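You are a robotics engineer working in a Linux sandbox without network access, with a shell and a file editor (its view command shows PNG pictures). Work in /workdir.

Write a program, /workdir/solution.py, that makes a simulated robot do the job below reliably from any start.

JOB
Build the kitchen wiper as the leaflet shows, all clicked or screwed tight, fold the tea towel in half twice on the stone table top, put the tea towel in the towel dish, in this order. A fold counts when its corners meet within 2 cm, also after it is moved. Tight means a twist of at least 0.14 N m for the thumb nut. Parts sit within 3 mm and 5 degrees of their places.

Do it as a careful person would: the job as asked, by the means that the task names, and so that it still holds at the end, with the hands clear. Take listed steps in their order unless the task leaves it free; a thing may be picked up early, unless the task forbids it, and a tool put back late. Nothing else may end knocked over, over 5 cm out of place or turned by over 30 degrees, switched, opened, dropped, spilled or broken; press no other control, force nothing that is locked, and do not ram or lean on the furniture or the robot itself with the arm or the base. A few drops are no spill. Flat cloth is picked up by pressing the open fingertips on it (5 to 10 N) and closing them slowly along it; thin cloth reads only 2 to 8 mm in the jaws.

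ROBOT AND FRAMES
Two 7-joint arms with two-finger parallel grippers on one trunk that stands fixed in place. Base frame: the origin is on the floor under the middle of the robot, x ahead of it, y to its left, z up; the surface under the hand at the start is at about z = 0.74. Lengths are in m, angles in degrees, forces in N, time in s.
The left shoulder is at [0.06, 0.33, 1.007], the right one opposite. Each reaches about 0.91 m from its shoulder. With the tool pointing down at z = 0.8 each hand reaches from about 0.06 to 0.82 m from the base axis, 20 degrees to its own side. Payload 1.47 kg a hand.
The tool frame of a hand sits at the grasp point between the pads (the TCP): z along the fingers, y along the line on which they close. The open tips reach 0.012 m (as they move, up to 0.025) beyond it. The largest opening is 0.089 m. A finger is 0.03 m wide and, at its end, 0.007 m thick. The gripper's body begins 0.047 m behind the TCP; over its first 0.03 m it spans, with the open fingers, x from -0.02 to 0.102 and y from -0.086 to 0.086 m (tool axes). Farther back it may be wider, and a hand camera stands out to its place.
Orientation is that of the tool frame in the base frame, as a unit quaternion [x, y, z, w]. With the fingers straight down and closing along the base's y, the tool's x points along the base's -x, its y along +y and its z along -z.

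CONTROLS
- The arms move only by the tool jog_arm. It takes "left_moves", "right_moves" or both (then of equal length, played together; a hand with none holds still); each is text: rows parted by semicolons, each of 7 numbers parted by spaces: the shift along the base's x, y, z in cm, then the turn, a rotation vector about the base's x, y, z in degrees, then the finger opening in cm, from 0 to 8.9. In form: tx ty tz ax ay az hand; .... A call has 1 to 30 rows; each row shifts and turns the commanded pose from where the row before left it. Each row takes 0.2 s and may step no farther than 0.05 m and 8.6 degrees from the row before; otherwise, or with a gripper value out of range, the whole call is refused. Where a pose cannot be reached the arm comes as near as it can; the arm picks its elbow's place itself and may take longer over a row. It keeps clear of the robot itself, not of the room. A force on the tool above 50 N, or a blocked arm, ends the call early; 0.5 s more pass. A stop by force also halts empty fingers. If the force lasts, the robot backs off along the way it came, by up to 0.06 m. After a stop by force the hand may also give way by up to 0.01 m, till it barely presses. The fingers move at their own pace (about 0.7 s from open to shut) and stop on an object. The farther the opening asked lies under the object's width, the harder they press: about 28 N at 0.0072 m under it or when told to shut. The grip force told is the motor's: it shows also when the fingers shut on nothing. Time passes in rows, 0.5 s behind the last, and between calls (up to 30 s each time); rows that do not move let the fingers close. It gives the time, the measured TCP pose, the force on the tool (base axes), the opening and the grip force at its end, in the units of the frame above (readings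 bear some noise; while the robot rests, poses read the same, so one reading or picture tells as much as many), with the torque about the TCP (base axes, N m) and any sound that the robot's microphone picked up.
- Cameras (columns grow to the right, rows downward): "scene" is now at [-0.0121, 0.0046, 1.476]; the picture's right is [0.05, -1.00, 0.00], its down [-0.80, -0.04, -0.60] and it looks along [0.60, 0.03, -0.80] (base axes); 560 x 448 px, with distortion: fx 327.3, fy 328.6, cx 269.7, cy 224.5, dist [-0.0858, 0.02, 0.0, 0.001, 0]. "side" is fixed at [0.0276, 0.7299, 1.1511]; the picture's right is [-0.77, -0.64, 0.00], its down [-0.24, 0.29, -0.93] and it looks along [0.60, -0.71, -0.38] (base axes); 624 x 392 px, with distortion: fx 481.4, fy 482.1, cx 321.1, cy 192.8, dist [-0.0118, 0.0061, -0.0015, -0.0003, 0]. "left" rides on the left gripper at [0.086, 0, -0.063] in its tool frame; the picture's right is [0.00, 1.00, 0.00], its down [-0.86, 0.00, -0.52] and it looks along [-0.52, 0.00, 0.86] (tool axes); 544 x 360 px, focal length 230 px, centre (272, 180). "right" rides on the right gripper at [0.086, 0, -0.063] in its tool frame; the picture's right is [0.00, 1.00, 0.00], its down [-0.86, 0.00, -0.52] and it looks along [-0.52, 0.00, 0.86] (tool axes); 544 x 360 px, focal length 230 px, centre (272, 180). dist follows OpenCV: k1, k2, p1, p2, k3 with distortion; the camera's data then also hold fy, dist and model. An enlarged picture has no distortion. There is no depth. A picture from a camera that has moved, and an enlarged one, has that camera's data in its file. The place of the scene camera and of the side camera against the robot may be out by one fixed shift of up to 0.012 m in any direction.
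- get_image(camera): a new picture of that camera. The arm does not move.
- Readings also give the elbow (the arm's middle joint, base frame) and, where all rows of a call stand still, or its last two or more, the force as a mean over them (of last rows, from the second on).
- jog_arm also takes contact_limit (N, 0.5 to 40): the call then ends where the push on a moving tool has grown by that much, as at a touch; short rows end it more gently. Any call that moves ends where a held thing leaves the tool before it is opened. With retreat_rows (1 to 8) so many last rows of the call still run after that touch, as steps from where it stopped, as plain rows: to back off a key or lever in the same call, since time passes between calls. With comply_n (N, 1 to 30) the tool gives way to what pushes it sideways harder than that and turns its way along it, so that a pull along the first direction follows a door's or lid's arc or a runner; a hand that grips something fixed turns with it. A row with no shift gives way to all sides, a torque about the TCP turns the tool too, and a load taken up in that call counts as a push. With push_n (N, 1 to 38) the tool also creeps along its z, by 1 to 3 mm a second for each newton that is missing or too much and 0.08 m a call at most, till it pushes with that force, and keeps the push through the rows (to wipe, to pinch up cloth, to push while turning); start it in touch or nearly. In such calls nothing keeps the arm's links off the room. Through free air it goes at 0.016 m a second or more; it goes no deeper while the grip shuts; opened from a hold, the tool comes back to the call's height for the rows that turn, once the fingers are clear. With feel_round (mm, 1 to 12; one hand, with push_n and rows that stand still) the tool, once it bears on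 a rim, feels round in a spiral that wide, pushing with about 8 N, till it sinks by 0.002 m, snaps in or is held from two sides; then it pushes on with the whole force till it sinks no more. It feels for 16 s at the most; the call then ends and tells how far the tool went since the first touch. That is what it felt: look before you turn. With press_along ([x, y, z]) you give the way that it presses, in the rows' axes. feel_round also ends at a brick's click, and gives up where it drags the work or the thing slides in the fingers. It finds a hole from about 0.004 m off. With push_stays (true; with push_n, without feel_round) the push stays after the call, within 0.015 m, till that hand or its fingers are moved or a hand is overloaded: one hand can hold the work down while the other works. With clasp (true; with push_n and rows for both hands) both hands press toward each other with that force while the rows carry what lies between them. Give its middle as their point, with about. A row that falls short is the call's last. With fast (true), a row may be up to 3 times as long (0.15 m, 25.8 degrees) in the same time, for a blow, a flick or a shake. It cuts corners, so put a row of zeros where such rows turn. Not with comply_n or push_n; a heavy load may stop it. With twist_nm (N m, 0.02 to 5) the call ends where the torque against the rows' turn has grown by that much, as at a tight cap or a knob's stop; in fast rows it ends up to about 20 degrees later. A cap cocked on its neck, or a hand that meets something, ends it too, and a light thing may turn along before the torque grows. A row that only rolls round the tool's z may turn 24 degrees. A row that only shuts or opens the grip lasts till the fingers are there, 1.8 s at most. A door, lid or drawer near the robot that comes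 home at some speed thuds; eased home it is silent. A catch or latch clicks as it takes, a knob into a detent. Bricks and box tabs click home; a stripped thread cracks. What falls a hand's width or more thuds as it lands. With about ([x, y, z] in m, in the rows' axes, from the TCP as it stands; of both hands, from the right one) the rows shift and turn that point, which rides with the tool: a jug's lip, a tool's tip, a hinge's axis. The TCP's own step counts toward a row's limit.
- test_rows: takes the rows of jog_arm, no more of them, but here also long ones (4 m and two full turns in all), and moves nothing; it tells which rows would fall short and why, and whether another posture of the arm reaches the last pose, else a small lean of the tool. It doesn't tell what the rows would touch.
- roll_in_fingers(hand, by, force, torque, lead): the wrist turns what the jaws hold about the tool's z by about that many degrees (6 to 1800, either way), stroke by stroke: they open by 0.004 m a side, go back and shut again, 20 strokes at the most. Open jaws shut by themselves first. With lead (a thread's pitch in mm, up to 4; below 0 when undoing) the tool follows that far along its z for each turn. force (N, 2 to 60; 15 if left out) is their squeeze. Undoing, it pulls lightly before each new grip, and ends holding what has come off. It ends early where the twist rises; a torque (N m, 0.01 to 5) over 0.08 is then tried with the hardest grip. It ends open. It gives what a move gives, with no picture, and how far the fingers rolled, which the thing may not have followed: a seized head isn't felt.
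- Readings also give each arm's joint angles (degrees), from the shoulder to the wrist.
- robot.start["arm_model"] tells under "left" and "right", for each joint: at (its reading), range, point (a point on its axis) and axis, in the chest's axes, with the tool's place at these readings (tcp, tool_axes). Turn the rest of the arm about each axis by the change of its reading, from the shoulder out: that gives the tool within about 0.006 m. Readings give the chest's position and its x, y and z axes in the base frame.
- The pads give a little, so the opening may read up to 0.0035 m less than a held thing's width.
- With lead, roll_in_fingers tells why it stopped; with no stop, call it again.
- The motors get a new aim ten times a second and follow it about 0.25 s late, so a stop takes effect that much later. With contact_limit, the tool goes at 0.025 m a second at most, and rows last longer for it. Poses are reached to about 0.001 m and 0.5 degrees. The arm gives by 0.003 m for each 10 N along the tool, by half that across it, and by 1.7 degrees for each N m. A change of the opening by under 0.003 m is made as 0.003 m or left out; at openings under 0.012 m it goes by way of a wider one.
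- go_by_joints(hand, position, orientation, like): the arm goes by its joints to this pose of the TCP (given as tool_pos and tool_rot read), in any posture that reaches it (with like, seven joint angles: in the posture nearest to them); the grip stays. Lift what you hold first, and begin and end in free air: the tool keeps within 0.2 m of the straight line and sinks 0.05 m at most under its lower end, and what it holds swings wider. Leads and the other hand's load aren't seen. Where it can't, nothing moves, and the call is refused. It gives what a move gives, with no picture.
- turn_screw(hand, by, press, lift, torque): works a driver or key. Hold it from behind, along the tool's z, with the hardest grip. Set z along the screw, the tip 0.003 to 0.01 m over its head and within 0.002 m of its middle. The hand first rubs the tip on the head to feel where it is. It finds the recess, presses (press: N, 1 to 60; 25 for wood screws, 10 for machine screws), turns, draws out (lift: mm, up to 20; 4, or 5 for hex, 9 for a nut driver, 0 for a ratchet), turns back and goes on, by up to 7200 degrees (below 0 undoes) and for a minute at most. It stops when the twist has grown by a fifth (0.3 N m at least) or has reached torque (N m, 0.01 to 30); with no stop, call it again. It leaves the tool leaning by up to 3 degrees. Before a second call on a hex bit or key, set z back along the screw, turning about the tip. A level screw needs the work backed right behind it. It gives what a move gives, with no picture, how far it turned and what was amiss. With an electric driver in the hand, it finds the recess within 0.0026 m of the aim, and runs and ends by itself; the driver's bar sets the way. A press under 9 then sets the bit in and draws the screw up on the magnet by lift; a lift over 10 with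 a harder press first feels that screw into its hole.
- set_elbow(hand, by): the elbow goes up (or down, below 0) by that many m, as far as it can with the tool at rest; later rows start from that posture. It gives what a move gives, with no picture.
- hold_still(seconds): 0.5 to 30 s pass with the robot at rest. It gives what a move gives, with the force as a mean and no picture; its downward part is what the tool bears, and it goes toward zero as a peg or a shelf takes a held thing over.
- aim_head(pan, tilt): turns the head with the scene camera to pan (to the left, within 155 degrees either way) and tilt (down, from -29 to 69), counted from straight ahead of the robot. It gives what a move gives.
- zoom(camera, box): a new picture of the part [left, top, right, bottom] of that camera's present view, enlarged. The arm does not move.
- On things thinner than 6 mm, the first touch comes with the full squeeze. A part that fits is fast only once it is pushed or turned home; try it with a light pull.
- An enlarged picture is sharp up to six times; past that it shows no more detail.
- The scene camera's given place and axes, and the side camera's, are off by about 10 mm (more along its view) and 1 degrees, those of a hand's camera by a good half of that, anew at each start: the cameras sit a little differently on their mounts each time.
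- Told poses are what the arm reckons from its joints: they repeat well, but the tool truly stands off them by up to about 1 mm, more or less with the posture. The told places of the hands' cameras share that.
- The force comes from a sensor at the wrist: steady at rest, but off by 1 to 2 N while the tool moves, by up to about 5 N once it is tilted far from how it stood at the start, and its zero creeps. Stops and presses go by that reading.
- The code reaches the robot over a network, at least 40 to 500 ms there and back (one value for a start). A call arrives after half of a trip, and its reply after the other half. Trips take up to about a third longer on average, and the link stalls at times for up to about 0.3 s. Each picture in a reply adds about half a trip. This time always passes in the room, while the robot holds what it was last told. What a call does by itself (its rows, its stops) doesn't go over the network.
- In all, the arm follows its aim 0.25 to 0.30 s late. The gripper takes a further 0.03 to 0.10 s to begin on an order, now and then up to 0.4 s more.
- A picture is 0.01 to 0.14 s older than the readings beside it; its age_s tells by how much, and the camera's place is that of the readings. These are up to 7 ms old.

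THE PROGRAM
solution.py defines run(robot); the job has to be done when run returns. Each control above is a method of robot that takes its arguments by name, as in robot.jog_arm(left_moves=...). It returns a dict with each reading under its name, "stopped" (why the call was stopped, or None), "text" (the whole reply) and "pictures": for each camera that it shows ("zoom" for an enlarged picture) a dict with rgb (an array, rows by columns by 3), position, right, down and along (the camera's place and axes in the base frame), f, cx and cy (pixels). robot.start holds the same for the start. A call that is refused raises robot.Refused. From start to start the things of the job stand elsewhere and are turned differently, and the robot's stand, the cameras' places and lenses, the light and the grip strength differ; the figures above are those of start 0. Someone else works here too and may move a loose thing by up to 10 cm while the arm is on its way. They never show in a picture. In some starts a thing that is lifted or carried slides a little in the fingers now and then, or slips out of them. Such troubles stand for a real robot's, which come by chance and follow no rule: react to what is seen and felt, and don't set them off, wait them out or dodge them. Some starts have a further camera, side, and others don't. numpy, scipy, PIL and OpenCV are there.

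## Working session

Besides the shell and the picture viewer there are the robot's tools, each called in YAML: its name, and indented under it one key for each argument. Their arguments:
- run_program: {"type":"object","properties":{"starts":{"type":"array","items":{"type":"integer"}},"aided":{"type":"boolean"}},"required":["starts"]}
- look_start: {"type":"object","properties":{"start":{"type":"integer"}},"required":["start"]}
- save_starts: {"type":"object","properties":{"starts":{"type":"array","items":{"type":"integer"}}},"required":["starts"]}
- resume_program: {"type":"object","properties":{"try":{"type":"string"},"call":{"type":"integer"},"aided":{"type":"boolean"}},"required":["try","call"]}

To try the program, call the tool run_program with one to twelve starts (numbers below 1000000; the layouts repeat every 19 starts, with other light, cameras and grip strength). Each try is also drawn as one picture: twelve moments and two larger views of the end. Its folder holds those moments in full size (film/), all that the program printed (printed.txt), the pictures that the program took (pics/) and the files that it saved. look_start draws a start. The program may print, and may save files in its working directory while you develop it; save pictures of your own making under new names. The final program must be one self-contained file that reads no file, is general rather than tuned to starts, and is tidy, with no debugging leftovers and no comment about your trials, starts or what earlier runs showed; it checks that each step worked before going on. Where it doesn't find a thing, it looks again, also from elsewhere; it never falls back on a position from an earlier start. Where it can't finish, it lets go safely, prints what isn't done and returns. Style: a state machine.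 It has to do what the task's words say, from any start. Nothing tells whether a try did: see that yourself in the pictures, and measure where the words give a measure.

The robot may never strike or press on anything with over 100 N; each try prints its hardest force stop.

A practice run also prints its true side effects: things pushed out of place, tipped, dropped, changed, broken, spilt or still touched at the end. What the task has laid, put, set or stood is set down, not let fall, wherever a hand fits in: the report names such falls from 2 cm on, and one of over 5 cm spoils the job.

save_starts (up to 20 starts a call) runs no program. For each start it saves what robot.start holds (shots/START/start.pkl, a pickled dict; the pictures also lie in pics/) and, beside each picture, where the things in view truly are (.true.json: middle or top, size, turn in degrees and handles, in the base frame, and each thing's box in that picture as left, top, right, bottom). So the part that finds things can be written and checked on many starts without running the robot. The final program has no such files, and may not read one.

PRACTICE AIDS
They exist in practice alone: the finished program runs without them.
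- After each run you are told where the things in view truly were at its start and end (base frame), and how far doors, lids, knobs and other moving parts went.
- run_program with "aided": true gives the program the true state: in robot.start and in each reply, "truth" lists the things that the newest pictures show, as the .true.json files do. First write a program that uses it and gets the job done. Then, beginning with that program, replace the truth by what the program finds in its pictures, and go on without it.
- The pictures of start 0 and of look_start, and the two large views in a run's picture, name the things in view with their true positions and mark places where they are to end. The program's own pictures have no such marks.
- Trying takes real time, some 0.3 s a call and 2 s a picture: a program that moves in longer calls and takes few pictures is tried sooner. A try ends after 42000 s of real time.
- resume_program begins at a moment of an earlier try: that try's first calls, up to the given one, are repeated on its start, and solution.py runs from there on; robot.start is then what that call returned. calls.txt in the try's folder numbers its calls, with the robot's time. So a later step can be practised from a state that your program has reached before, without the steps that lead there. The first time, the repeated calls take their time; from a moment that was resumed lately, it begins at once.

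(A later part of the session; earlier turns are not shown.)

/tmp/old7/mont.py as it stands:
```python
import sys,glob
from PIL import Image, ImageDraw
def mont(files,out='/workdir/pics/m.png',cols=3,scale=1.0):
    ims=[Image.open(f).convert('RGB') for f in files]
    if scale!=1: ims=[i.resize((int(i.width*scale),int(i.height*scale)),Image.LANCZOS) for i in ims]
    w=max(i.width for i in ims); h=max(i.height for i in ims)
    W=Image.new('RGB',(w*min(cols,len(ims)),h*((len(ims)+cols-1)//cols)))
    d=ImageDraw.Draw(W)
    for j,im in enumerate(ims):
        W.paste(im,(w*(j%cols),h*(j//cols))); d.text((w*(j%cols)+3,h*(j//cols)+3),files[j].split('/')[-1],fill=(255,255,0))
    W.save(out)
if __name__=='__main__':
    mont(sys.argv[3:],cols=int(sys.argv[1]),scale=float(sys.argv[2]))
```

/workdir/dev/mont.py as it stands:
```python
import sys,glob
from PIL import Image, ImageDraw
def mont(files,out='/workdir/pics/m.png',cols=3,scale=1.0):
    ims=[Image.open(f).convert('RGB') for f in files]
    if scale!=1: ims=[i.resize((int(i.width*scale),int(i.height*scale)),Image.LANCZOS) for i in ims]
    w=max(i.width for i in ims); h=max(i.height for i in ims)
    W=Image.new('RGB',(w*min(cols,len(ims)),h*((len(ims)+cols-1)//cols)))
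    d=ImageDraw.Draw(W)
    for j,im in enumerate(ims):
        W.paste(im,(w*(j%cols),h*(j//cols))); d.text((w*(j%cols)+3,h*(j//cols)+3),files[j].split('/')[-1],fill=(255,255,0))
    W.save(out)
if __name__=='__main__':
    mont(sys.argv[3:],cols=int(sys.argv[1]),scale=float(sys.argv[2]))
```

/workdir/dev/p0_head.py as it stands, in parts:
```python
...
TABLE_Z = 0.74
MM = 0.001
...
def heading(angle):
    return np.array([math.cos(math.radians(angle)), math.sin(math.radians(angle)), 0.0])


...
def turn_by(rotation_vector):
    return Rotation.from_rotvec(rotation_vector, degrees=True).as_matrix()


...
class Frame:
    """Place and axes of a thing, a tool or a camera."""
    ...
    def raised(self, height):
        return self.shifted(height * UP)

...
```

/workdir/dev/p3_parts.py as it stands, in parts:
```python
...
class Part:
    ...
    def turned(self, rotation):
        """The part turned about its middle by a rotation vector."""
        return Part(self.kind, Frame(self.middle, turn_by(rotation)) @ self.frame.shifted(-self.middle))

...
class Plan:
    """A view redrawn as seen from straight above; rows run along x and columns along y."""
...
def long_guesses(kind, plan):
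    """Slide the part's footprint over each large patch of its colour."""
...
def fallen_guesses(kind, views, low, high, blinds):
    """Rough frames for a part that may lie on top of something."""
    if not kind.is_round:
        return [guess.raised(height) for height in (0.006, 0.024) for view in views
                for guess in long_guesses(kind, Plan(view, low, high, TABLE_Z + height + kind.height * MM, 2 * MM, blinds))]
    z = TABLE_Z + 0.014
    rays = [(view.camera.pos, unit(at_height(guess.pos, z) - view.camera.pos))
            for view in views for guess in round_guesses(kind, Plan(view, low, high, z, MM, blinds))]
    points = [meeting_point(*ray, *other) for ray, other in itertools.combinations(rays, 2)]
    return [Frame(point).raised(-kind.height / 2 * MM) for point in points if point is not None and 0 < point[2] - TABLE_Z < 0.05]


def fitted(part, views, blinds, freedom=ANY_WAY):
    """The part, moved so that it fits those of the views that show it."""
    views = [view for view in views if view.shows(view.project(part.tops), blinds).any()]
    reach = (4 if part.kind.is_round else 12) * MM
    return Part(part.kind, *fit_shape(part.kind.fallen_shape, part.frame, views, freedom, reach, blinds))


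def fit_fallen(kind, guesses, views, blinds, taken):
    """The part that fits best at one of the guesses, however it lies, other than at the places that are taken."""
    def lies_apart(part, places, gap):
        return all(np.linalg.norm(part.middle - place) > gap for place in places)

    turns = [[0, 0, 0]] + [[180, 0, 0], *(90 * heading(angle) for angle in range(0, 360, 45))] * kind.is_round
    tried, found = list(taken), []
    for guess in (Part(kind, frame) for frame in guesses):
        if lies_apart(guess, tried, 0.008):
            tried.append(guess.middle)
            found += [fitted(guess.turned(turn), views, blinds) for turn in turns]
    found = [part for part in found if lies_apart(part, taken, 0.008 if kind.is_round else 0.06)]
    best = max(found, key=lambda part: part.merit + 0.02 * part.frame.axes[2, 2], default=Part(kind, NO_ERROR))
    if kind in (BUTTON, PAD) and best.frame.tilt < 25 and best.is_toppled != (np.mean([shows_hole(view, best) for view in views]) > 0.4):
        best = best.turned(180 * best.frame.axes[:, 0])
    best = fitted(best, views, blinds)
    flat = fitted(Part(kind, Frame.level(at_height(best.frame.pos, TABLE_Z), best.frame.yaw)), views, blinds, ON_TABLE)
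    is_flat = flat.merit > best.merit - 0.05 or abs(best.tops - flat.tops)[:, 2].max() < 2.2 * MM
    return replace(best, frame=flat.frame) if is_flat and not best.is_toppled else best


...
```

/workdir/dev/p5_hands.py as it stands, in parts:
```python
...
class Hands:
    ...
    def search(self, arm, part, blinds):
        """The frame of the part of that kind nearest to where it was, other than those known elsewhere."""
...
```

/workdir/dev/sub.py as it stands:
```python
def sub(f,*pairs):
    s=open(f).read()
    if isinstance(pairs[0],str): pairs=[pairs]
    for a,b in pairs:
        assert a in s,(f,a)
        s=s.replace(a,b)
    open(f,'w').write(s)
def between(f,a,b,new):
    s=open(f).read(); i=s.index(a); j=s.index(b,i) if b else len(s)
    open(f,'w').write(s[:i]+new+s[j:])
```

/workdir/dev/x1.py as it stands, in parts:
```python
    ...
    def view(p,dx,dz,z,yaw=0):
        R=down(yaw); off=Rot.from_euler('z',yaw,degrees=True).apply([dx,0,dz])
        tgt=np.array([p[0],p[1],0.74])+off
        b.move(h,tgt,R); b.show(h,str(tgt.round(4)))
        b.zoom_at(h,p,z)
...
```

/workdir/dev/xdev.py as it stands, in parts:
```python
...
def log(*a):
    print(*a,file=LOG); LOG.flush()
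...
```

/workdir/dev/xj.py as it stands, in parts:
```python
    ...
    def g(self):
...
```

```bash
cd /workdir/dev; cat > /tmp/e.py <<'EOF'
from sub import *
between('p3_parts.py','''    if not kind.is_round:
        return [guess.raised(height)''','''    rays = [(view.camera.pos''','''    z = TABLE_Z + 0.014
    if not kind.is_round:
        return [guess.raised(height) for view in views
                for guess in long_guesses(kind, Plan(view, low, high, z + kind.height * MM, 2 * MM, blinds)) for height in (0.006, 0.022)]
''')
between('p3_parts.py','''    turns = [[0, 0, 0]] +''','''    found = [part for part in found if lies_apart''','''    if kind.is_round:
        turns = [[0, 0, 0], [180, 0, 0], *(90 * heading(angle) for angle in range(0, 360, 45))]
    else:
        turns = [angle * heading(kind.long_axis) for angle in (0, -35, 35)]
    tried, found = list(taken), []
    for guess in (Part(kind, frame) for frame in guesses):
        if lies_apart(guess, tried, 0.008):
            tried.append(guess.middle)
            found += [fitted(guess.turned(turn), views, blinds) for turn in turns]
''')
sub('p3_parts.py','best.turned(180 * best.frame.axes[:, 0])','best.turned([180, 0, 0])')
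sub('p3_parts.py','''by a rotation vector."""
        return Part(self.kind, Frame(self.middle, turn_by(rotation))''','''by a rotation vector in its own axes."""
        return Part(self.kind, Frame(self.middle, turn_by(self.frame.axes @ rotation))''')
EOF
PYTHONPATH=. python3 /tmp/e.py; sed -i 's/for s,k in ((100,0).*))\])/for s,k in ((101,0),(102,0),(105,1),(105,4))])/' t_st2.py; python3 t_st2.py | cut -c1-150; cat p72_fold.py
```

```text
  refit rubber strip 0.15 [-0.0165 -0.0094 -0.0534] [-0.2011  0.689   0.6963]
  refit wiper head 0.33 [0.3812 0.0983 0.7435] [0. 0. 1.]
071_start101 0 0 21 parts 11 / 12 t130 work [0.381 0.099] doubt []
  refit rubber strip 0.51 [0.3927 0.327  0.7854] [ 0.5827 -0.0005  0.8127]
  refit wiper head 0.32 [0.4195 0.3244 0.7495] [-0.2123 -0.0496  0.9759]
071_start102 0 0 21 parts 11 / 12 t125 work [0.416 0.324] doubt []
  refit rubber strip 0.57 [0.4841 0.0986 0.7335] [-0.7234 -0.2013  0.6604]
071_start105 1 0 21 parts 12 / 12 t64 work [0.529 0.1  ] doubt ['rubber strip', 'wiper head']
  refit rubber strip 0.54 [0.484  0.0956 0.7357] [-0.706  -0.1958  0.6807]
  close False False [495.6 101.7 752.4] tilt 49 [np.int64(0), np.int64(0), np.int64(0), np.int64(0)]  [([493.0, 100.0, 758.0], 36)]
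071_start105 4 3 12 parts 9 / 9 t19 work [0.504 0.205] doubt ['black button']
  refit black button 0.85 [0.4963 0.3947 0.7451] [ 0.0733 -0.031  -0.9968]
  close True False [496.3 394.7 745. ] tilt 175 [np.int64(1), np.int64(1), np.int64(1), np.int64(1)]  [([496.0, 395.0, 745.0], 180)]


# ---------------------------------------------------------------- folding the tea towel

CORNER_INSET = 0.02
SHORT_INSET, LONG_INSET = 28, 18  # mm from a corner to a pinch, along the edge
RIDGE_OPENING, RIDGE_PITCH, RIDGE_HEIGHT = 0.05, 12, 0.007
SCOOP_OPENING, SCOOP_BITE, TAIL = 0.04, 0.026, 0.157
DISH_FLOOR, DISH_WALL, OVERHANG, CELL = 0.004, 0.017, 0.085, 0.005
MAX_TOWS, MAX_STROKES, MAX_SCOOPS = 6, 12, 4
TRIED = np.array([0, 1, 3, 6, 10, 16, 25, 40, 60, 90])


def cells(points):
    """Where points lie in the map of the table."""
    return tuple(np.moveaxis(np.clip((points[..., :2] + (0, 1)) / CELL, 0, (259, 399)).astype(int), -1, 0))


def lays_from(holds, sides=(-90,), **style):
    """Lays in all directions; `sides` are their courses, counted from the line between the hands."""
    return [Lay(hold, np.zeros(3), hold.line + turn + side, hold.line + turn, **style)
            for hold in holds for turn in np.arange(-180, 180, 15) - wrap(hold.line, 15) for side in sides]


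class Folder:
    """Knows how the towel is spread, folded and put away."""

    def __init__(self, hands):
        self.hands, self.bench, self.body = hands, hands.bench, hands.body
        self.fingers = ClothHands(hands)
        self.arm = hands.body.right
        self.place = self.free = None
        self.folds, self.crease = 0, None
        self.tugs = self.tows = self.scoops = self.spreadings = 0
        self.strokes, self.is_tucked = [], False
        self.chance = np.random.default_rng(0)

    @property
    def cloth(self):
        return self.fingers.cloth

    def views_of(self, place):
        """Pictures of a place from two sides, each taken from as near as the right hand gets."""
        lookouts = []
        for offset in (-0.12, 0.06):
            over = at_height(place, 1.06) + offset * heading(90)
            beyond = max(0.0, distance(over, self.arm.shoulder) - 0.6)
            azimuth = self.arm.azimuth(over)
            lean = lean_towards(azimuth, min(30.0, beyond / 0.006))
            lookouts.append(tool_frame(over - beyond * heading(azimuth), max(90.0, azimuth + 50), lean))
        return self.hands.tour(self.arm, lookouts)

    def cloth_in(self, views, place):
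        """The towel as the views show it round a place, or None."""
        bench = self.bench
        low, high = np.maximum(place[:2] - 0.4, (bench.front - 0.1, -1)), place[:2] + 0.4
        plan = functools.reduce(Plan.take_in, [Plan(view, low, high, CLOTH_Z + 2 * MM * self.folds, MM, bench.blinds) for view in views])
        dark = plan.under(bench.dish.frame.world(1.3 * DISH_SOLID))
        dark[:max(0, round((bench.front - low[0]) / MM))] = True
        patches = blobs(towel_mask(plan, dark) & plan.seen, 0.005 / MM ** 2)
        return Cloth(plan, max(patches, key=np.sum)) if patches else None

    def look(self):
        """Find the towel where it was left, or else anywhere on the table."""
        bench = self.bench
        middle = bench.front + 0.2
        places = [bench.towel.mean(axis=0) if self.place is None else self.place,
                  *(np.array([middle, y, TABLE_Z]) for y in (0.0, -0.35, 0.2))]
        for place in places:
            for _ in range(3):
                cloth = self.cloth_in(self.views_of(place), place)
                if cloth and distance(cloth.middle, place) < (0.12 if cloth.is_all_seen else 0.02):
                    self.fingers.false_alarm &= distance(cloth.middle, place) < 0.004
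                    self.fingers.cloth, self.place = cloth, cloth.middle
                    self.map_table()
                    seen(self.body, cloth)
                    return
                if cloth is None:
                    break
                place = cloth.middle
        raise Lost("the tea towel was not found")

    def find_dish(self):
        self.bench.dish = find_dish(self.views_of(self.bench.dish.middle), self.bench)

    def map_table(self):
        """Note what the hands have to keep clear of, and where there is room for cloth."""
        leaflet, free = self.bench.leaflet, np.ones((260, 400), bool)
        self.fingers.obstacles = self.bench.obstacles(towel=False)
        free[cells(np.vstack([self.fingers.obstacles, leaflet.sheet(60, 45) + 0.05 * leaflet.foot.axes[:, 0]]))] = False
        self.free = ndimage.distance_transform_edt(free) > 0.03 / CELL

    def has_room(self, points, overhang=np.inf):
        """For each row of points, whether cloth can lie on all of them."""
        x, y = points[..., 0], points[..., 1]
        return (self.free[cells(points)] & (x > self.bench.front - overhang) & (y < self.bench.left_end)).all(axis=-1)

    def best_lay(self, kinds, width, best_course=None):
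        """The cheapest way to lay the towel on a free place; `kinds` are the lays to choose from, wherever they end."""
        ends = np.stack(np.meshgrid(self.bench.front + np.arange(0.03, 0.5, 0.015), np.arange(-0.3, 0.3, 0.03),
                                    TABLE_Z + LANDING), axis=-1).reshape(-1, 3)
        lays = []
        for kind in kinds:
            prints = kind.footprint(width) - kind.end + ends[:, None]
            costs = (self.middle_cost(prints) + abs(kind.line - kind.hold.line) / 180 + sum(pinch.cost for pinch in kind.hold.pinches) / 3
                     + (0 if best_course is None else abs(wrap(kind.course - best_course)) / 30))
            usable = np.flatnonzero(self.has_room(prints, OVERHANG * kind.unrolls) & replace(kind, end=ends).may_reach())
            lays += [(costs[index], replace(kind, end=ends[index])) for index in usable[np.argsort(costs[usable])][TRIED[TRIED < len(usable)]]]
        for count, (_, lay) in enumerate(sorted(lays, key=lambda option: option[0])):
            stages = lay.stages(lay.hold.span)
            if (all(self.fingers.is_passable(lay.hold.way(*part)) for part in (stages[-1:], stages[:1], stages, lay.lift))
                    and (not lay.unrolls or lay.lands_upright())
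                    and all(self.fingers.can_come(arm, lay.hold.poses(stages[-1])) for arm in lay.hold.arms)):
                log("  lay", lay.end, round(lay.course), round(lay.line - lay.hold.line), "tried", count)
                self.place = lay.footprint(width).mean(axis=0)
                self.tugs = self.tows = 0
                self.strokes, self.is_tucked = [], False
                return lay
        return None

    def middle_cost(self, prints):
        """How far each footprint is from where both hands reach it well."""
        middles = prints.mean(axis=1)
        farthest = np.maximum(prints[..., 0].max(axis=1) - 0.68, 0)
        nearest = np.maximum(max(0.33, self.bench.front + 0.03) - prints[..., 0].min(axis=1), 0)
        return np.hypot(middles[:, 0] - 0.52, middles[:, 1]) / 0.15 + farthest / 0.06 + nearest / 0.04

    def pinch_places(self, edge):
        """For both ends of an edge: the nearest place on the outline with room to pinch, the pinch's tip and its ridge."""
        cloth, places = self.cloth, []
        for corner, way in zip(edge.ends, (1, -1)):
            for inset in range(SHORT_INSET if edge.is_short else LONG_INSET, 65, 5):
                index = (corner.index + way * inset) % len(cloth.outline)
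                along = fitted_line(cloth.along(index, -12 * way, 25 * way))[1] * way
                frame = Frame.level(cloth.outline[index], bearing(along))
                if cloth.plan.sample(cloth.mask, frame.world(block((-11, 0, 11), (6, 30, FLAP / MM + 24), (0,)))).all():
                    break
            places.append((index, frame.world([0, FLAP, 0]), frame.yaw))
        return list(zip(*places))

    def spread(self, edge):
        """Hang the towel from the ends of an edge and draw it flat onto the table; returns whether the hands can."""
        places, tips, ridges = self.pinch_places(edge)
        slack = 0.003 + edge.is_whole * np.clip(edge.length - edge.seen_length, 0.0, 0.025)
        holds = [Hold(list(pair), bearing(tips[1] - tips[0]), self.cloth.length_between(*places), edge.depth - FLAP - PINCH_OPENING / 2, slack)
                 for pair in self.fingers.pairs(tips, ridges)]
        kinds = lays_from(holds, outside=max(self.bench.front - 0.06, 0.195))
        lay = self.best_lay([kind for kind in kinds if abs(wrap(kind.course)) < 35], edge.seen_length, 0)
        if lay:
            self.spreadings += 1
            self.fingers.take(lay.hold)
            self.fingers.hang_and_lay(lay)
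            self.fingers.unroll(lay)
        return bool(lay)

    def tug(self, edge):
        """Pull at one end of a whole edge that falls short, and at the other one the next time; returns whether it did."""
        if not edge.is_whole or edge.length - edge.seen_length < 0.012 or self.tugs >= 2 or self.cloth.lies_open > 0.8:
            return False
        self.tugs += 1
        corner = edge.ends[self.tugs % 2]
        start = corner.inside(0.022)
        end = start - 0.08 * (corner.backward if self.tugs % 2 else corner.onward)
        log("  tug", start, end)
        return self.has_room(self.cloth.outline + end - start) and self.fingers.slide((start, end), thickness=0.03)

    @property
    def overhangs(self):
        return self.cloth.outline[:, 0].min() < self.bench.front + 0.003

    def tow_strokes(self):
        """Ways to draw the towel by a point near its border: start, end, and the turn by which it swings in behind."""
        cloth, strokes = self.cloth, []
        points = [*cloth.outline[::70], *(bend.pos for bend in cloth.bends)]
        for point, angle, length in itertools.product(points, range(-90, 91, 18), (0.06, 0.1, 0.15, 0.21, 0.28)):
            start = point + 0.035 * unit(cloth.middle - point)
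            lever = distance(start, cloth.middle)
            fading = math.exp(-length * lever / (lever ** 2 + 0.15 * cloth.area))
            turn = angle - 2 * math.degrees(math.atan(fading * math.tan(math.radians(angle / 2))))
            strokes.append((start, start + length * heading(bearing(start - cloth.middle) + angle), turn))
        return strokes

    def tow_troubles(self, tows, overhang):
        """What each tow costs by itself. A tow is its start and its end, and the two places and the outline after it."""
        strokes, places, outlines = np.split(tows, (2, 4), axis=1)
        reaches = np.array([np.hypot(*(strokes - arm.shoulder).T[:2]) for arm in self.body.arms])
        possible = (abs(reaches - 0.5) < 0.27).all(axis=1).any(axis=0) & self.has_room(strokes, -0.005) & self.has_room(outlines)
        nearest = np.minimum(outlines[..., 0].min(axis=1) + overhang, places[..., 0].min(axis=1))
        return (0.02 + 0.15 * np.linalg.norm(strokes[:, 1] - strokes[:, 0], axis=1)
                + 3 * np.maximum(self.bench.front + 0.025 - nearest, 0) + ~possible)

    def tow_strains(self, tows, to_spread):
        """How far each tow leaves the two places from where the hands pinch them with ease."""
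        places = tows[:, 2:4]
        left, right = (np.maximum(abs(np.hypot(*(places - arm.shoulder).T[:2]) - 0.5) - 0.17, 0) for arm in self.body.arms)
        strains = right[0] + left[1] if to_spread else np.minimum(right[0] + left[1], left[0] + right[1])
        skews = abs(wrap(np.degrees(np.arctan2(*(places[:, 1] - places[:, 0]).T[:2])), 360 if to_spread else 180))
        return 2 * strains + 0.3 * abs(places[..., 1].mean(axis=1)) + np.maximum(skews - 30, 0) / 300

    def tow(self, places, to_spread=False):
        """Draw the towel to where the hands, side by side, can pinch two places on it; returns whether it did.

        To be spread it needs the first place on the right, and it may hang a little over the table's edge.
        Each stroke is judged together with the best one that could follow it.
        """
        if self.tows >= MAX_TOWS:
            return False
        cloth, strokes = self.cloth, self.tow_strokes()
        outline = np.vstack([cloth.outline[::40], *(bend.pos for bend in cloth.bends)])
        hanging = outline[:, 0] < self.bench.front + 0.003
        outline[hanging, 0] -= min(OVERHANG, (TOWEL_WIDTH * TOWEL_LENGTH - cloth.area) / (0.04 * hanging.sum() + 0.01))
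        overhang = OVERHANG * (to_spread and cloth.lies_open > 0.75)
        moves = [Frame.level(end, turn) @ Frame.level(-start) for start, end, turn in strokes]
        tows = np.array([[start, end, *move.world(np.vstack([places, outline]))] for (start, end, _), move in zip(strokes, moves)])
        troubles, rests = self.tow_troubles(tows, overhang), self.tow_strains(tows, to_spread)
        for index in np.flatnonzero(troubles < 0.5):
            later = moves[index].world(tows[::2])
            rests[index] = min(rests[index], 0.03 + np.min(self.tow_troubles(later, overhang) + self.tow_strains(later, to_spread)))
        for index in np.argsort(troubles + rests)[:400]:
            if self.fingers.slide(strokes[index], thickness=0.012 if cloth.lies_open > 0.8 else 0.04):
                log("  tow", *strokes[index], round(troubles[index], 3), round(rests[index], 3))
                self.tows, self.place = self.tows + 1, moves[index].world(cloth.middle)
                return True
        return False

    def lift_out(self):
        """Lift the towel by any point well inside its outline, and lay it down anew on the free table."""
        cloth, fingers, self.folds = self.cloth, self.fingers, 0
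        depths = ndimage.distance_transform_edt(cloth.mask)
        points = self.chance.permutation(cloth.plan.points(depths > min(45, 0.8 * depths.max())))[:12]
        fingers.obstacles = fingers.obstacles[~self.over_dish(fingers.obstacles, -DISH_WALL)]
        for point, ridge in zip(points, self.chance.uniform(0, 180, len(points))):
            holds = [Hold([pinch], ridge, 0.0, 0.3) for arm in self.body.arms
                     for pinch in fingers.pinches(arm, point, ridge, z=CLOTH_Z + DISH_FLOOR)]
            lay = self.best_lay(lays_from(holds), 0.18)
            if lay:
                fingers.take(lay.hold)
                fingers.hang_and_lay(lay)
                return fingers.release()
        raise Setback("no hand can get at the tea towel")

    def open_up(self):
        """Do the most promising thing to get the crumpled towel open; the longer it takes, the more is left to chance."""
        merits = {edge: edge.merit * (1 + self.chance.random() * max(0, self.spreadings - 2) / 8) for edge in self.cloth.edges}
        edges = sorted(merits, key=merits.get, reverse=True)
        log("  edges", [(round(float(edge.merit), 2), edge.is_short, round(float(edge.seen_length), 3)) for edge in edges])
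        good = [edge for edge in edges if merits[edge] > 0.9 * merits[edges[0]]]
        if not (edges and (self.tug(edges[0]) or any(map(self.spread, good)) or self.tow(self.pinch_places(edges[0])[1], True)
                           or any(map(self.spread, edges[len(good):30])))):
            self.lift_out()

    def slack_lines(self, corners):
        """The edges and diagonals of the spread towel that fall short, worst first, and by how much."""
        lines = [(index, (index + 1) % 4, *((TOWEL_WIDTH, 0.003) if corner.way == 1 else (TOWEL_LENGTH, 0.005)))
                 for index, corner in enumerate(corners)]
        lines += [(index, index + 2, math.hypot(TOWEL_WIDTH, TOWEL_LENGTH), 0.009) for index in (0, 1)]
        slacks = [((first, second), length - distance(corners[first].pos, corners[second].pos), allowed)
                  for first, second, length, allowed in lines]
        log("  slack", [round(1000 * slack, 1) for _, slack, _ in slacks], [round(float(corner.merit), 2) for corner in corners])
        lenience = 1 + min(len(self.strokes), 4) / 3
        return {ends: slack for ends, slack, allowed in sorted(slacks, key=lambda line: line[2] - line[1]) if slack > lenience * allowed}

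    def tauten(self, corners, line, slacks):
        """Slide two corners apart until the cloth between them is taut; the one that lies farther in goes farther."""
        blames = np.array([0.004 + sum(slack for other, slack in slacks.items() if end in other and other != line) for end in line])
        strokes = []
        for (corner, other), share in zip(itertools.permutations([corners[end] for end in line]), blames / blames.sum()):
            start = corner.inside(CORNER_INSET)
            strokes.append((start, start + (share * slacks[line] + 0.003) * unit(corner.pos - other.pos)))
        return self.fingers.slide(*strokes)

    def smooth(self):
        """Tauten the slackest line of the spread towel; returns whether it has one that the hands get at."""
        corners = self.cloth.rectangle()
        slacks = self.slack_lines(corners)
        for line, slack in slacks.items():
            if self.tauten(corners, line, slacks):
                log("  tautened", line)
                self.strokes.append((line, slack))
                return True
        return False

    def can_be_smoothed(self):
        """Whether strokes may get the towel flat. A line that stays short when it is pulled has a corner turned in."""
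        if self.cloth.lies_open < (0.65 if self.strokes or self.overhangs else 0.8) or len(self.strokes) >= MAX_STROKES:
            return False
        corners = self.cloth.rectangle()
        slacks = self.slack_lines(corners)
        self.is_tucked |= any(slacks.get(line, 0.0) > max(before - 0.005, 0.012) for line, before in self.strokes[-1:])
        return not self.is_tucked and (self.overhangs or all(corner.merit for corner in corners))

    def lies_flat(self):
        corners = self.cloth.rectangle()
        return all(corner.merit for corner in corners) and max(self.slack_lines(corners).values(), default=0.0) < 0.01

    def crease_places(self, inset):
        """The places on the spread towel's long middle line at this distance from its short edges, and the line's bearings."""
        corners = self.cloth.rectangle()
        chords = [(first.pos, second.pos) for first, second in zip(corners, corners[1:] + corners[:1]) if first.way == 1]
        return ([(first + second) / 2 + inset * left_of(unit(second - first)) for first, second in chords],
                [bearing(second - first) + 90 for first, second in chords])

    def fold_lengthwise(self):
        """Lift the towel by its long middle line and lay it down doubled; returns whether the hands can."""
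        for inset in (0.024, 0.045):
            tips, ridges = self.crease_places(inset)
            holds = [Hold(list(pair), bearing(tips[1] - tips[0]), TOWEL_LENGTH - 2 * inset, (TOWEL_WIDTH - PINCH_OPENING) / 2)
                     for pair in self.fingers.pairs(tips, ridges)]
            lay = self.best_lay(lays_from(holds, (-90, 90), tilt=45), TOWEL_LENGTH, 180)
            if lay:
                self.fingers.take(lay.hold)
                self.fingers.hang_and_lay(lay)
                self.fingers.release()
                self.folds, self.crease = 1, lay.course
                return True
        return False

    def excess(self):
        """How much wider than a neatly folded towel the outline is; infinite if it has another shape."""
        box = self.cloth.box(self.crease)
        sides = np.linalg.norm(np.roll(box, -1, axis=0) - box, axis=1)
        log("  size", sides * 1000)
        widths, lengths = (sides[1::2], sides[::2]) if self.folds == 1 else (sides[::2], sides[1::2])
        if np.all(abs(lengths - TOWEL_LENGTH / self.folds + 0.006) < 0.018 * self.folds) and widths.min() > 0.11:
            return widths.max() - TOWEL_WIDTH / 2
        return np.inf

    def over_dish(self, points, margin=0.0):
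        """For each point, whether it lies within the dish's rim or within a margin round it."""
        return inside_convex(DISH_SOLID[hull_order(DISH_SOLID[:, :2]), :2], self.bench.dish.frame.local(points)[:, :2], margin)

    @property
    def share_in_dish(self):
        return self.over_dish(self.cloth.outline).mean()

    def best_haul(self, grips, goals, height):
        """The best way to haul the towel to the first goal that allows it; a goal is an end and a course."""
        for (end, course), tilt in itertools.product(goals, HANG_TILTS):
            hauls = [Haul(Hold([pinch], pinch.yaw, 0.0, TAIL), self.bench.front - 0.04, end, course, line, height, tilt)
                     for pinch in grips for line in course + np.arange(-450, 631, 180) if abs(line - pinch.yaw) < 200]
            hauls = [haul for haul in hauls if self.fingers.is_passable(haul.way)]
            if hauls:
                haul = min(hauls, key=lambda haul: haul.cost)
                log("  haul", end, round(course), round(haul.hold.line), round(haul.line), round(haul.cost), "tilt", tilt)
                return haul
        self.folds = 0
        raise Setback("the hand cannot draw the towel over the table's edge")

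    def haul_onto_table(self, grips):
        obstacles = self.bench.obstacles(sheet=False, towel=False)
        ends = np.array([(self.bench.front + 0.21, y, TABLE_Z + TUFT_HEIGHT) for y in (-0.1, -0.05, -0.15, 0, -0.2, 0.05, 0.1)])
        taken = intrudes(obstacles, ends, 0, [block((-220, 40), (-95, 95), (0,))])
        return self.best_haul(grips, [(end, 0.0) for end in ends[~taken]], 0.035)

    def haul(self, haul):
        self.place = haul.end - 0.07 * heading(haul.course)
        self.fingers.hang_and_haul(haul)
        self.fingers.release()
        self.folds, self.crease = 2, haul.course

    def fold_crosswise(self):
        """Gather a ridge across the doubled towel, lift the towel by it and haul it onto the table."""
        fingers = self.fingers
        _, _, first, second = self.cloth.box(self.crease)
        middle, inwards = (first + second) / 2, left_of(unit(first - second))
        crease = self.cloth.border(middle - 0.06 * inwards, -inwards)
        pinches = {pinch.yaw: pinch for pinch in
                   fingers.pinches(self.arm, crease + 0.014 * inwards, bearing(inwards), (RIDGE_PITCH,), RIDGE_OPENING)}
        tip = at_height((crease + middle) / 2, TABLE_Z + RIDGE_HEIGHT)
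        haul = self.haul_onto_table([replace(pinch, tip=tip, pitch=0.0) for pinch in pinches.values()])
        pinch, (grip,) = pinches[haul.hold.line], haul.hold.pinches
        fingers.hover(self.arm, pinch.pose, pinch.opening, alone=True)
        fingers.gather(pinch, 10)
        if not self.arm.holds_something:
            raise Lost("the fingers did not gather the towel")
        self.arm.stay(opening=RIDGE_OPENING)
        self.arm.move(self.arm.aim.raised(0.03))
        fingers.grip_ridge(grip)
        if self.arm.width < 0.003:
            self.folds = 0
            raise Lost("the fingers caught only the upper layer of the towel")
        shot(self.body, "gripped")
        self.scoops = 0
        self.haul(haul)

    def stow(self):
        """Scoop the twice folded towel up by its last crease, and haul it from the table's edge over the rim into the dish."""
        box, dish = self.cloth.box(self.crease + 180), self.bench.dish.frame
        first, second = (box[end] + (TOWEL_LENGTH / 2 - SCOOP_BITE) * unit(box[3 - end] - box[end]) for end in (0, 1))
        tip, ridge = (first + second) / 2, bearing(second - first)
        grips = self.fingers.pinches(self.arm, tip, ridge, opening=SCOOP_OPENING, z=TABLE_Z + 0.006)
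        courses = np.clip(wrap(dish.yaw, 180) / 2, -15, 15) + np.array([0, 6, -6, 12, -12])
        goals = [(dish.pos + 0.07 * heading(course) + (TUFT_HEIGHT + DISH_FLOOR) * UP, course) for course in courses]
        self.fingers.obstacles = self.bench.obstacles(self.bench.dish, towel=False)
        haul = self.best_haul(grips, goals, 0.07)
        self.scoops += 1
        self.fingers.scoop(haul.hold.pinches[0], ridge + 90)
        gaps(self.body, "scooped", haul)
        self.haul(haul)
```

```bash
cd /workdir/dev; python3 cyc.py 070 2>/dev/null | cut -c1-420; cat > t_sz.py <<'EOF'
import glob,re,sys,numpy as np
for r in sys.argv[1:]:
  for f in sorted(glob.glob('/workdir/runs/%s_start*/log.txt'%r)):
    L=open(f).read().split('\n'); o=[]
    for i,l in enumerate(L):
        if l.startswith('  size'):
            s=np.array([float(x) for x in re.findall(r'[\d.]+',l)])
            if s.max()<250:
                t=next(x for x in L[i::-1] if x.startswith('RESULT seen')); m=re.search(r'true \[(.*?)\]',t)
                n=next((x.split()[1][:4] for x in L[i:] if x.startswith('STATE')),'done')
                o.append('%s w%d,%d l%d,%d g%s'%('DONE' if 'FIRSTDONE' in L[i+1] else n,*s[::2],*s[1::2],max(map(int,m.group(1).split(','))) if m else '?'))
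    print(f.split('/')[3][4:],' | '.join(o))
EOF
python3 t_sz.py 070
```

```text
76 S S m m F1 F2 [10] STOW 26/4:9 DONE LIFT S ! S S S S S S S S S S S m S S m S S S
77 S S S S m m m m F1 F2 [12] STOW 26/4:12 DONE LIFT S S S S S S S S S m S m S m S S m S S m S m m T S m
79 S S m S m m F1 F2 [7] STOW 26/4:10 DONE LIFT S S S S S S S S S S S S S S S S S S
80 S S S m S S S S m m m F1 F2 [8] STOW 26/4:8 DONE LIFT S S S S S S S m S m m S S m
82 S S S m m F1 F2 [7] LIFT S S S S S S m m m F1 F2 [10] STOW 26/4:10
85 S S S m m S S S m F1 F2 [13] STOW ! STOW 26/4:37 LIFT S S S S S S S ! m m m F1 F2 [18] LIFT S S
87 
88 S S m F1 F2 [9] STOW 26/4:10 DONE LIFT S S S S S S S S m m m m F1 F2 [23] LIFT S S S S S S S
89 
90 S S S m S m S S m S m m m m m m F1 F2 [9] STOW 26/4:14
93 S S S m m m F1 F2 [31] STOW 26/4:7 DONE LIFT S S S S S S S S S S S S m S S S S S m S m S S S S
94 S S S S m m m m m F1 ! F2 [10] STOW 26/4:10 DONE LIFT S S S S S S S S S S m m m m F1 F2 [10] STOW 26/4:12
('0.026', '4') 10 landed [8, 9, 10, 10, 10, 10, 12, 12, 14, 37] w [4.  4.4 4.8]
start76 stow w126,126 l170,167 g9 | DONE w127,127 l172,169 g9
start77 stow w125,129 l180,179 g12 | DONE w128,133 l184,181 g12
start79 stow w125,130 l179,178 g7 | DONE w128,127 l182,181 g9
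start80 stow w125,129 l180,178 g8 | DONE w129,125 l181,180 g7
start82 lift w124,136 l171,169 g8 | stow w125,130 l180,178 g10 | done w130,127 l182,181 g10
start85 stow w125,128 l186,180 g13 | stow w126,127 l179,181 g13 | lift w145,154 l148,221 g37 | lift w125,139 l183,176 g18
start87 
start88 stow w127,126 l177,177 g9 | DONE w127,122 l180,179 g11 | lift w121,150 l174,158 g23
start89 
start90 stow w120,133 l181,176 g9 | done w128,124 l187,169 g14
start93 stow w124,129 l169,169 g31 | DONE w128,125 l171,167 g7
start94 stow w125,129 l170,169 g10 | DONE w127,126 l175,171 g10 | stow w126,127 l167,170 g10 | done w128,125 l169,170 g12
```

```bash
cd /workdir/dev; python3 t_sz.py 060 061 062 063 064 065 066 067 068 069 070 | grep -o "w[0-9]*,[0-9]* l[0-9]*,[0-9]* g[0-9]*" | tr 'wlg,' '    ' | python3 -c "
import sys,numpy as np
A=np.array([list(map(int,l.split())) for l in sys.stdin if len(l.split())==5]); print(len(A))
for lo,hi in ((0,130),(130,133),(133,135),(135,138),(138,141),(141,146),(146,200)):
    m=(A[:,:2].max(1)>=lo)&(A[:,:2].max(1)<hi); g=np.sort(A[m,4]); print(lo,hi,m.sum(),g[-14:].tolist())
print([r.tolist() for r in A if r[4]>17 and r[:2].max()<138])
"; python3 mont.py 6 0.5 $(ls ../runs/070_start79/s*_seen.png | tail -19 | head -18)
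```

```text
146
0 130 81 [13, 13, 14, 14, 15, 15, 16, 16, 16, 16, 29, 31, 48, 83]
130 133 27 [10, 10, 10, 10, 10, 12, 13, 14, 15, 15, 16, 16, 17, 24]
133 135 8 [8, 9, 9, 12, 14, 15, 19, 32]
135 138 7 [8, 13, 13, 14, 16, 19, 134]
138 141 2 [18, 21]
141 146 5 [20, 34, 91, 94, 126]
146 200 15 [35, 37, 46, 46, 48, 50, 50, 58, 67, 70, 76, 77, 77, 110]
[[123, 133, 185, 178, 19], [122, 133, 186, 174, 32], [125, 137, 180, 178, 19], [129, 126, 126, 167, 48], [116, 135, 199, 248, 134], [122, 128, 179, 177, 29], [121, 129, 224, 187, 83], [124, 131, 181, 176, 24], [124, 129, 169, 169, 31]]
```

View /workdir/pics/m.png

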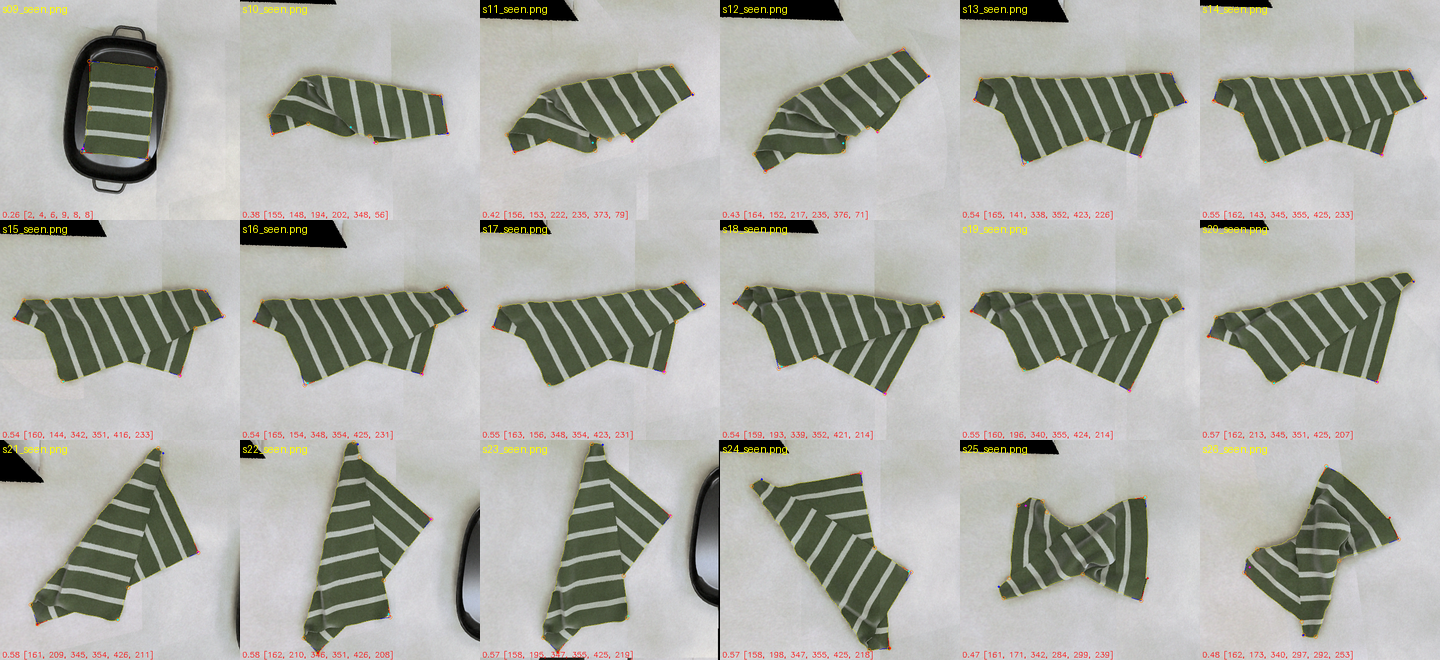

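```bash
cd /workdir/dev; cat p70_cloth.py; grep -E "^  (edges|tug|tow|lay)" ../runs/070_start79/log.txt | tail -36 | cut -c1-130 | head -22; grep -n "def load_cloth" -A8 lib.py
```

```text
# ---------------------------------------------------------------- seeing the tea towel

TOWEL_WIDTH, TOWEL_LENGTH = 0.253, 0.358
CLOTH_Z = TABLE_Z + MM


def left_of(direction):
    return np.cross(UP, direction)


def fitted_line(points):
    """A point and the direction of the line along most of the points, and how far they stray from it."""
    x, y, *middle = cv2.fitLine((points[:, :2] / MM).astype(np.float32), cv2.DIST_HUBER, 0.7, 0.01, 0.01)[:, 0]
    point, direction = at_height(np.array(middle) * MM, CLOTH_Z), np.array([x, y, 0.0])
    direction *= np.sign(direction @ (points[-1] - points[0]))
    return point, direction, np.sqrt(np.mean(((points - point) @ left_of(direction)) ** 2))


def crossing(point, direction, other_point, other_direction):
    normal = left_of(other_direction)
    return point + direction * ((other_point - point) @ normal) / (direction @ normal)


@dataclass(eq=False)
class Corner:
    """A bend in the towel's outline, and the directions in which the outline goes on and back from it.

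    `index` is its place on the outline. `merit` tells how much it looks like one of the cloth's own
    corners, and `way` is 1 if the short edge of such a corner follows it on the outline, else -1.
    """

    pos: np.ndarray
    onward: np.ndarray
    backward: np.ndarray
    index: int
    way: int
    merit: float = 0.0

    def inside(self, inset):
        return self.pos + inset * (self.onward + self.backward)


@dataclass(eq=False)
class Edge:
    """A stretch of the outline that is taken for an edge of the cloth or a part of one."""

    ends: tuple
    is_short: bool
    seen_length: float

    @property
    def length(self):
        return TOWEL_WIDTH if self.is_short else TOWEL_LENGTH

    @property
    def is_whole(self):
        first, second = self.ends
        return first.merit > 0 and second.merit > 0 and first.way != second.way

    @property
    def depth(self):
        """How far the towel hangs down from this stretch."""
        return math.hypot(TOWEL_WIDTH + TOWEL_LENGTH - self.length, max(0.0, self.length - self.seen_length))

    @property
    def merit(self):
        """It is best to hang the towel from a whole long edge, and easiest from its far side.

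        Of the stretches at one real corner the short one is better: it brings out the whole long edge.
        """
        first, second = self.ends
        share, skew = self.seen_length / self.length, wrap(bearing(second.pos - first.pos) - 90)
        if self.is_whole:
            worth = (0.4 + math.sqrt(first.merit) + math.sqrt(second.merit)) * (1.0 if self.is_short else 1.4)
        else:
            straightness = distance(first.pos, second.pos) / self.seen_length
            worth = (0.4 + math.sqrt(max(first.merit, second.merit))) * (1.2 if self.is_short else 1.0) * straightness ** 2
        return worth * min(share, 1 / share) * (1 - (skew / 330) ** 2)


class Cloth:
    """The towel as seen from above: its outline, a point each mm and anticlockwise, and its free corners."""

    def __init__(self, plan, mask):
        self.plan, self.mask = plan, mask
        self.points = plan.points(mask)
        self.middle, self.area = self.points.mean(axis=0), len(self.points) * plan.step ** 2
        contour = cv2.findContours(mask.astype(np.uint8), cv2.RETR_EXTERNAL, cv2.CHAIN_APPROX_NONE)[0][0][:, 0]
        outline = ndimage.gaussian_filter1d(np.array([plan.point(*pixel) for pixel in contour]), 1.2, 0, mode="wrap")
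        if np.cross(outline, np.roll(outline, -1, axis=0))[:, 2].sum() < 0:
            outline = outline[::-1]
        marks = np.cumsum(np.linalg.norm(outline - np.roll(outline, 1, axis=0), axis=1))
        self.outline = np.stack([np.interp(np.arange(0, marks[-1], MM), marks, axis, period=marks[-1])
                                 for axis in outline.T], axis=1)
        self.green = plan.mask("green") & mask
        self.stripes = ndimage.binary_erosion(mask, iterations=2) & ~self.green
        self.bends = self.find_bends()
        self.corners = [bend for bend in self.bends if bend.merit]
        if self.lies_open > 0.85:
            for corner in self.corners:
                corner.merit /= 1 + (np.linalg.norm(self.box(0.0) - corner.pos, axis=1).min() / 0.03) ** 2
        self.edges = self.find_edges()

    @property
    def lies_open(self):
        return self.area / (TOWEL_WIDTH * TOWEL_LENGTH)

    @property
    def is_all_seen(self):
        return self.plan.seen[ndimage.binary_dilation(self.mask, iterations=3)].all()

    def along(self, index, first, last):
        """The outline from so many mm after a place on it to so many; below 0 is before it."""
        steps = np.arange(first, last, 1 if last > first else -1)
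        return self.outline[(index + steps) % len(self.outline)]

    def length_between(self, first, last):
        count = (last - first) % len(self.outline)
        way = self.outline[np.linspace(first, first + count, count // 20 + 2).astype(int) % len(self.outline)]
        return np.linalg.norm(np.diff(way, axis=0), axis=1).sum()

    def nearest(self, point):
        """The place on the outline that is nearest to a point."""
        return np.argmin(np.linalg.norm(self.outline - point, axis=1))

    def find_bends(self):
        before, after = (np.roll(self.outline, shift, axis=0) - self.outline for shift in (18, -18))
        angles = np.degrees(np.arctan2(np.cross(after, before)[:, 2], (after * before).sum(axis=1))) % 360
        outer = (angles < 140) & (angles == ndimage.minimum_filter1d(angles, 41, mode="wrap"))
        inner = (angles > 215) & (angles == ndimage.maximum_filter1d(angles, 41, mode="wrap"))
        bends = [max((self.corner_at(index, way) for way in (1, -1)), key=lambda corner: corner.merit)
                 for index in np.flatnonzero(outer | inner)]
        return [bend if bend.merit > 0.3 and angles[bend.index] < 128 else replace(bend, pos=self.outline[bend.index], merit=0.0)
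                for bend in bends]

    def corner_at(self, index, way):
        """A real corner is square, sharp and green, and has a stripe a little way from its short edge."""
        short_point, short, short_stray = fitted_line(self.along(index, 6 * way, 42 * way))
        long_point, long, long_stray = fitted_line(self.along(index, -6 * way, -42 * way))
        skew = abs(short @ long)
        pos = crossing(short_point, short, long_point, long) if skew < 0.8 else self.outline[index]
        grid = pos + np.arange(6, 40)[:, None, None] * MM * short + np.arange(4, 52)[:, None] * MM * long
        green = self.plan.sample(self.green, grid[:, :18]).mean()
        stripe = self.plan.sample(self.stripes, grid[:, 22:]).mean(axis=0).max()
        blunt = max(0.0, distance(pos, self.outline[self.nearest(pos)]) - 0.004)
        flaws = (skew / 0.65) ** 2 + (short_stray ** 2 + long_stray ** 2 + blunt ** 2) / 0.003 ** 2
        return Corner(pos, *(short, long)[::way], index, way, green ** 2 * stripe * math.exp(-flaws))

    def find_edges(self):
        """The stretches of the outline that are about as long as an edge and pass no real corner."""
        marks = [replace(self.corner_at(index, 1), pos=self.outline[index], merit=0.0) for index in range(0, len(self.outline) - 20, 40)
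                 if all(distance(self.outline[index], bend.pos) > 0.03 for bend in self.bends)]
        ends, edges = sorted(self.bends + marks, key=lambda end: end.index), []
        for start, first in enumerate(ends):
            for second in ends[start + 1:] + ends[:start]:
                is_short = first.way == 1 if first.merit > second.merit else second.way == -1 or not second.merit
                edge = Edge((first, second), is_short, self.length_between(first.index, second.index) + 0.004)
                if 0.45 < edge.seen_length / edge.length < 1.08 and (edge.is_whole or distance(first.pos, second.pos) > 0.16):
                    edges.append(edge)
                if second.merit or edge.seen_length > 1.08 * TOWEL_LENGTH:
                    break
        return edges

    def rectangle(self):
        """The four corners of the spread towel; one that is turned in has no merit."""
        box, corners = self.box(0.0), []
        for back, pos, on in zip(np.roll(box, 1, axis=0), box, np.roll(box, -1, axis=0)):
            index, way = self.nearest(pos), 1 if distance(on, pos) < distance(back, pos) else -1
            is_filled = (self.outline[index] - pos) @ unit(self.middle - pos) < 0.006
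            guess = Corner(pos, unit(on - pos), unit(back - pos), index, way, 0.1 * is_filled)
            found = [corner for corner in self.corners if corner.way == way and distance(corner.pos, pos) < 0.12]
            corners.append(max([guess, *found], key=lambda corner: corner.merit))
        return corners

    def border(self, point, direction):
        """Where the way from a point on the towel leaves it."""
        way = point + np.arange(0, 0.4, MM / 2)[:, None] * direction
        return way[np.argmin(self.plan.sample(self.mask, way))]

    def box(self, side):
        """The corners of the four straight lines round a folded towel, anticlockwise from the ends of one side."""
        middle, _, angle = cv2.minAreaRect((self.outline[:, :2] / MM).astype(np.float32))
        lines = []
        for turn in (-90, 0, 90, 180):
            outwards = heading(side + wrap(angle - side, 90) + turn)
            out, along = ((self.outline - at_height(middle, 0) * MM) @ axis for axis in (outwards, left_of(outwards)))
            lines.append(fitted_line(self.outline[(out > 0) & (abs(along) < 0.75 * abs(along).max())])[:2])
        return np.array([crossing(*line, *next_line) for line, next_line in zip(lines, lines[1:] + lines[:1])])
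  edges [(2.03, False, 0.364), (1.0, False, 0.332), (0.96, False, 0.292), (0.85, False, 0.254), (0.85, True, 0.25), (0.75, True, 0
  tow [ 0.5681 -0.0799  0.741 ] [ 0.7092 -0.029   0.741 ] 51.18480317814713 0.042 0.208
  edges [(1.24, True, 0.251), (1.02, True, 0.211), (0.88, True, 0.236), (0.77, False, 0.347), (0.76, True, 0.197), (0.75, False, 0
  tow [ 0.603  -0.0009  0.741 ] [0.6015 0.0591 0.741 ] 14.898098384623538 0.029 0.003
  edges [(1.1, False, 0.343), (1.0, False, 0.305), (0.95, True, 0.244), (0.9, False, 0.266), (0.84, False, 0.376), (0.84, True, 0.
  lay [ 0.577 -0.     0.747] 0 -30 tried 0
  edges [(1.35, False, 0.247), (1.09, True, 0.254), (1.06, False, 0.335), (0.94, False, 0.296), (0.81, False, 0.257), (0.89, True,
  tug [ 0.5114 -0.0891  0.741 ] [ 0.4851 -0.1647  0.741 ]
  edges [(1.09, False, 0.335), (1.09, False, 0.385), (1.1, True, 0.249), (0.96, False, 0.296), (0.89, True, 0.21), (0.83, False, 0
  lay [ 0.577 -0.     0.747] 0 -2 tried 0
  edges [(0.85, False, 0.328), (1.04, True, 0.24), (0.84, True, 0.201), (0.9, False, 0.373), (0.77, False, 0.296), (0.65, False, 0
  lay [ 0.592 -0.     0.747] 0 -3 tried 0
  edges [(1.32, False, 0.245), (1.07, False, 0.321), (1.14, False, 0.374), (0.97, True, 0.255), (0.94, False, 0.283), (0.68, False
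  tug [ 0.5258 -0.0941  0.741 ] [ 0.5032 -0.1709  0.741 ]
  edges [(1.11, False, 0.374), (0.92, False, 0.285), (1.04, False, 0.323), (1.08, True, 0.252), (0.79, False, 0.246), (0.88, True,
  lay [ 0.577 -0.     0.747] 0 -7 tried 0
  edges [(1.32, False, 0.231), (1.1, True, 0.23), (1.03, True, 0.204), (0.84, True, 0.231), (0.89, True, 0.269), (0.67, True, 0.19
  tug [ 0.4607 -0.0843  0.741 ] [ 0.4212 -0.1539  0.741 ]
  edges [(1.11, True, 0.229), (1.05, True, 0.205), (0.77, True, 0.195), (0.83, False, 0.356), (0.96, True, 0.235), (0.9, True, 0.2
  tow [ 0.5614 -0.1175  0.741 ] [ 0.7557 -0.0378  0.741 ] 47.105703870083374 0.052 0.109
  edges [(1.19, True, 0.223), (0.99, True, 0.177), (0.97, True, 0.232), (1.01, True, 0.271), (0.76, False, 0.348), (0.78, True, 0.
  tow [ 0.5121 -0.1591  0.741 ] [ 0.6511 -0.2155  0.741 ] 43.162217765440786 0.042 0.098
42:def load_cloth(path,remask=False):
43-    z=np.load(path); pl=Plan.__new__(Plan); pl.step=MM; pl.z=float(z['z']); pl.low=z['low']; pl.raw=z['raw'].astype(np.float32)/160; pl.colour=z['colour'].astype(np.float32)/160; pl.seen=z['seen']
44-    c=Cloth(pl,z['mask']); c.true=z['true']; return c
45-Arm.is_stuck=False; Folder.scoops=0
46-def zooms(run):
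47-    d='/workdir/runs/'+run
48-    P=sorted(glob.glob(d+'/pics/*zoom.png'),key=lambda p:int(os.path.basename(p).split('_')[0]))
49-    Z=[(int(l.split()[0]),l.split()[2]) for l in open(d+'/log.txt') if re.match(r'\d+ zoom',l)]
50-    return [(n,s,p) for (n,s),p in zip(Z,P)]
```

```bash
cd /workdir/dev; python3 mont.py 8 0.42 $(ls ../runs/070_start77/s*_seen.png | tail -24 | head -16) $(ls ../runs/070_start93/s*_seen.png | tail -24)
```

```text
(no output)
```

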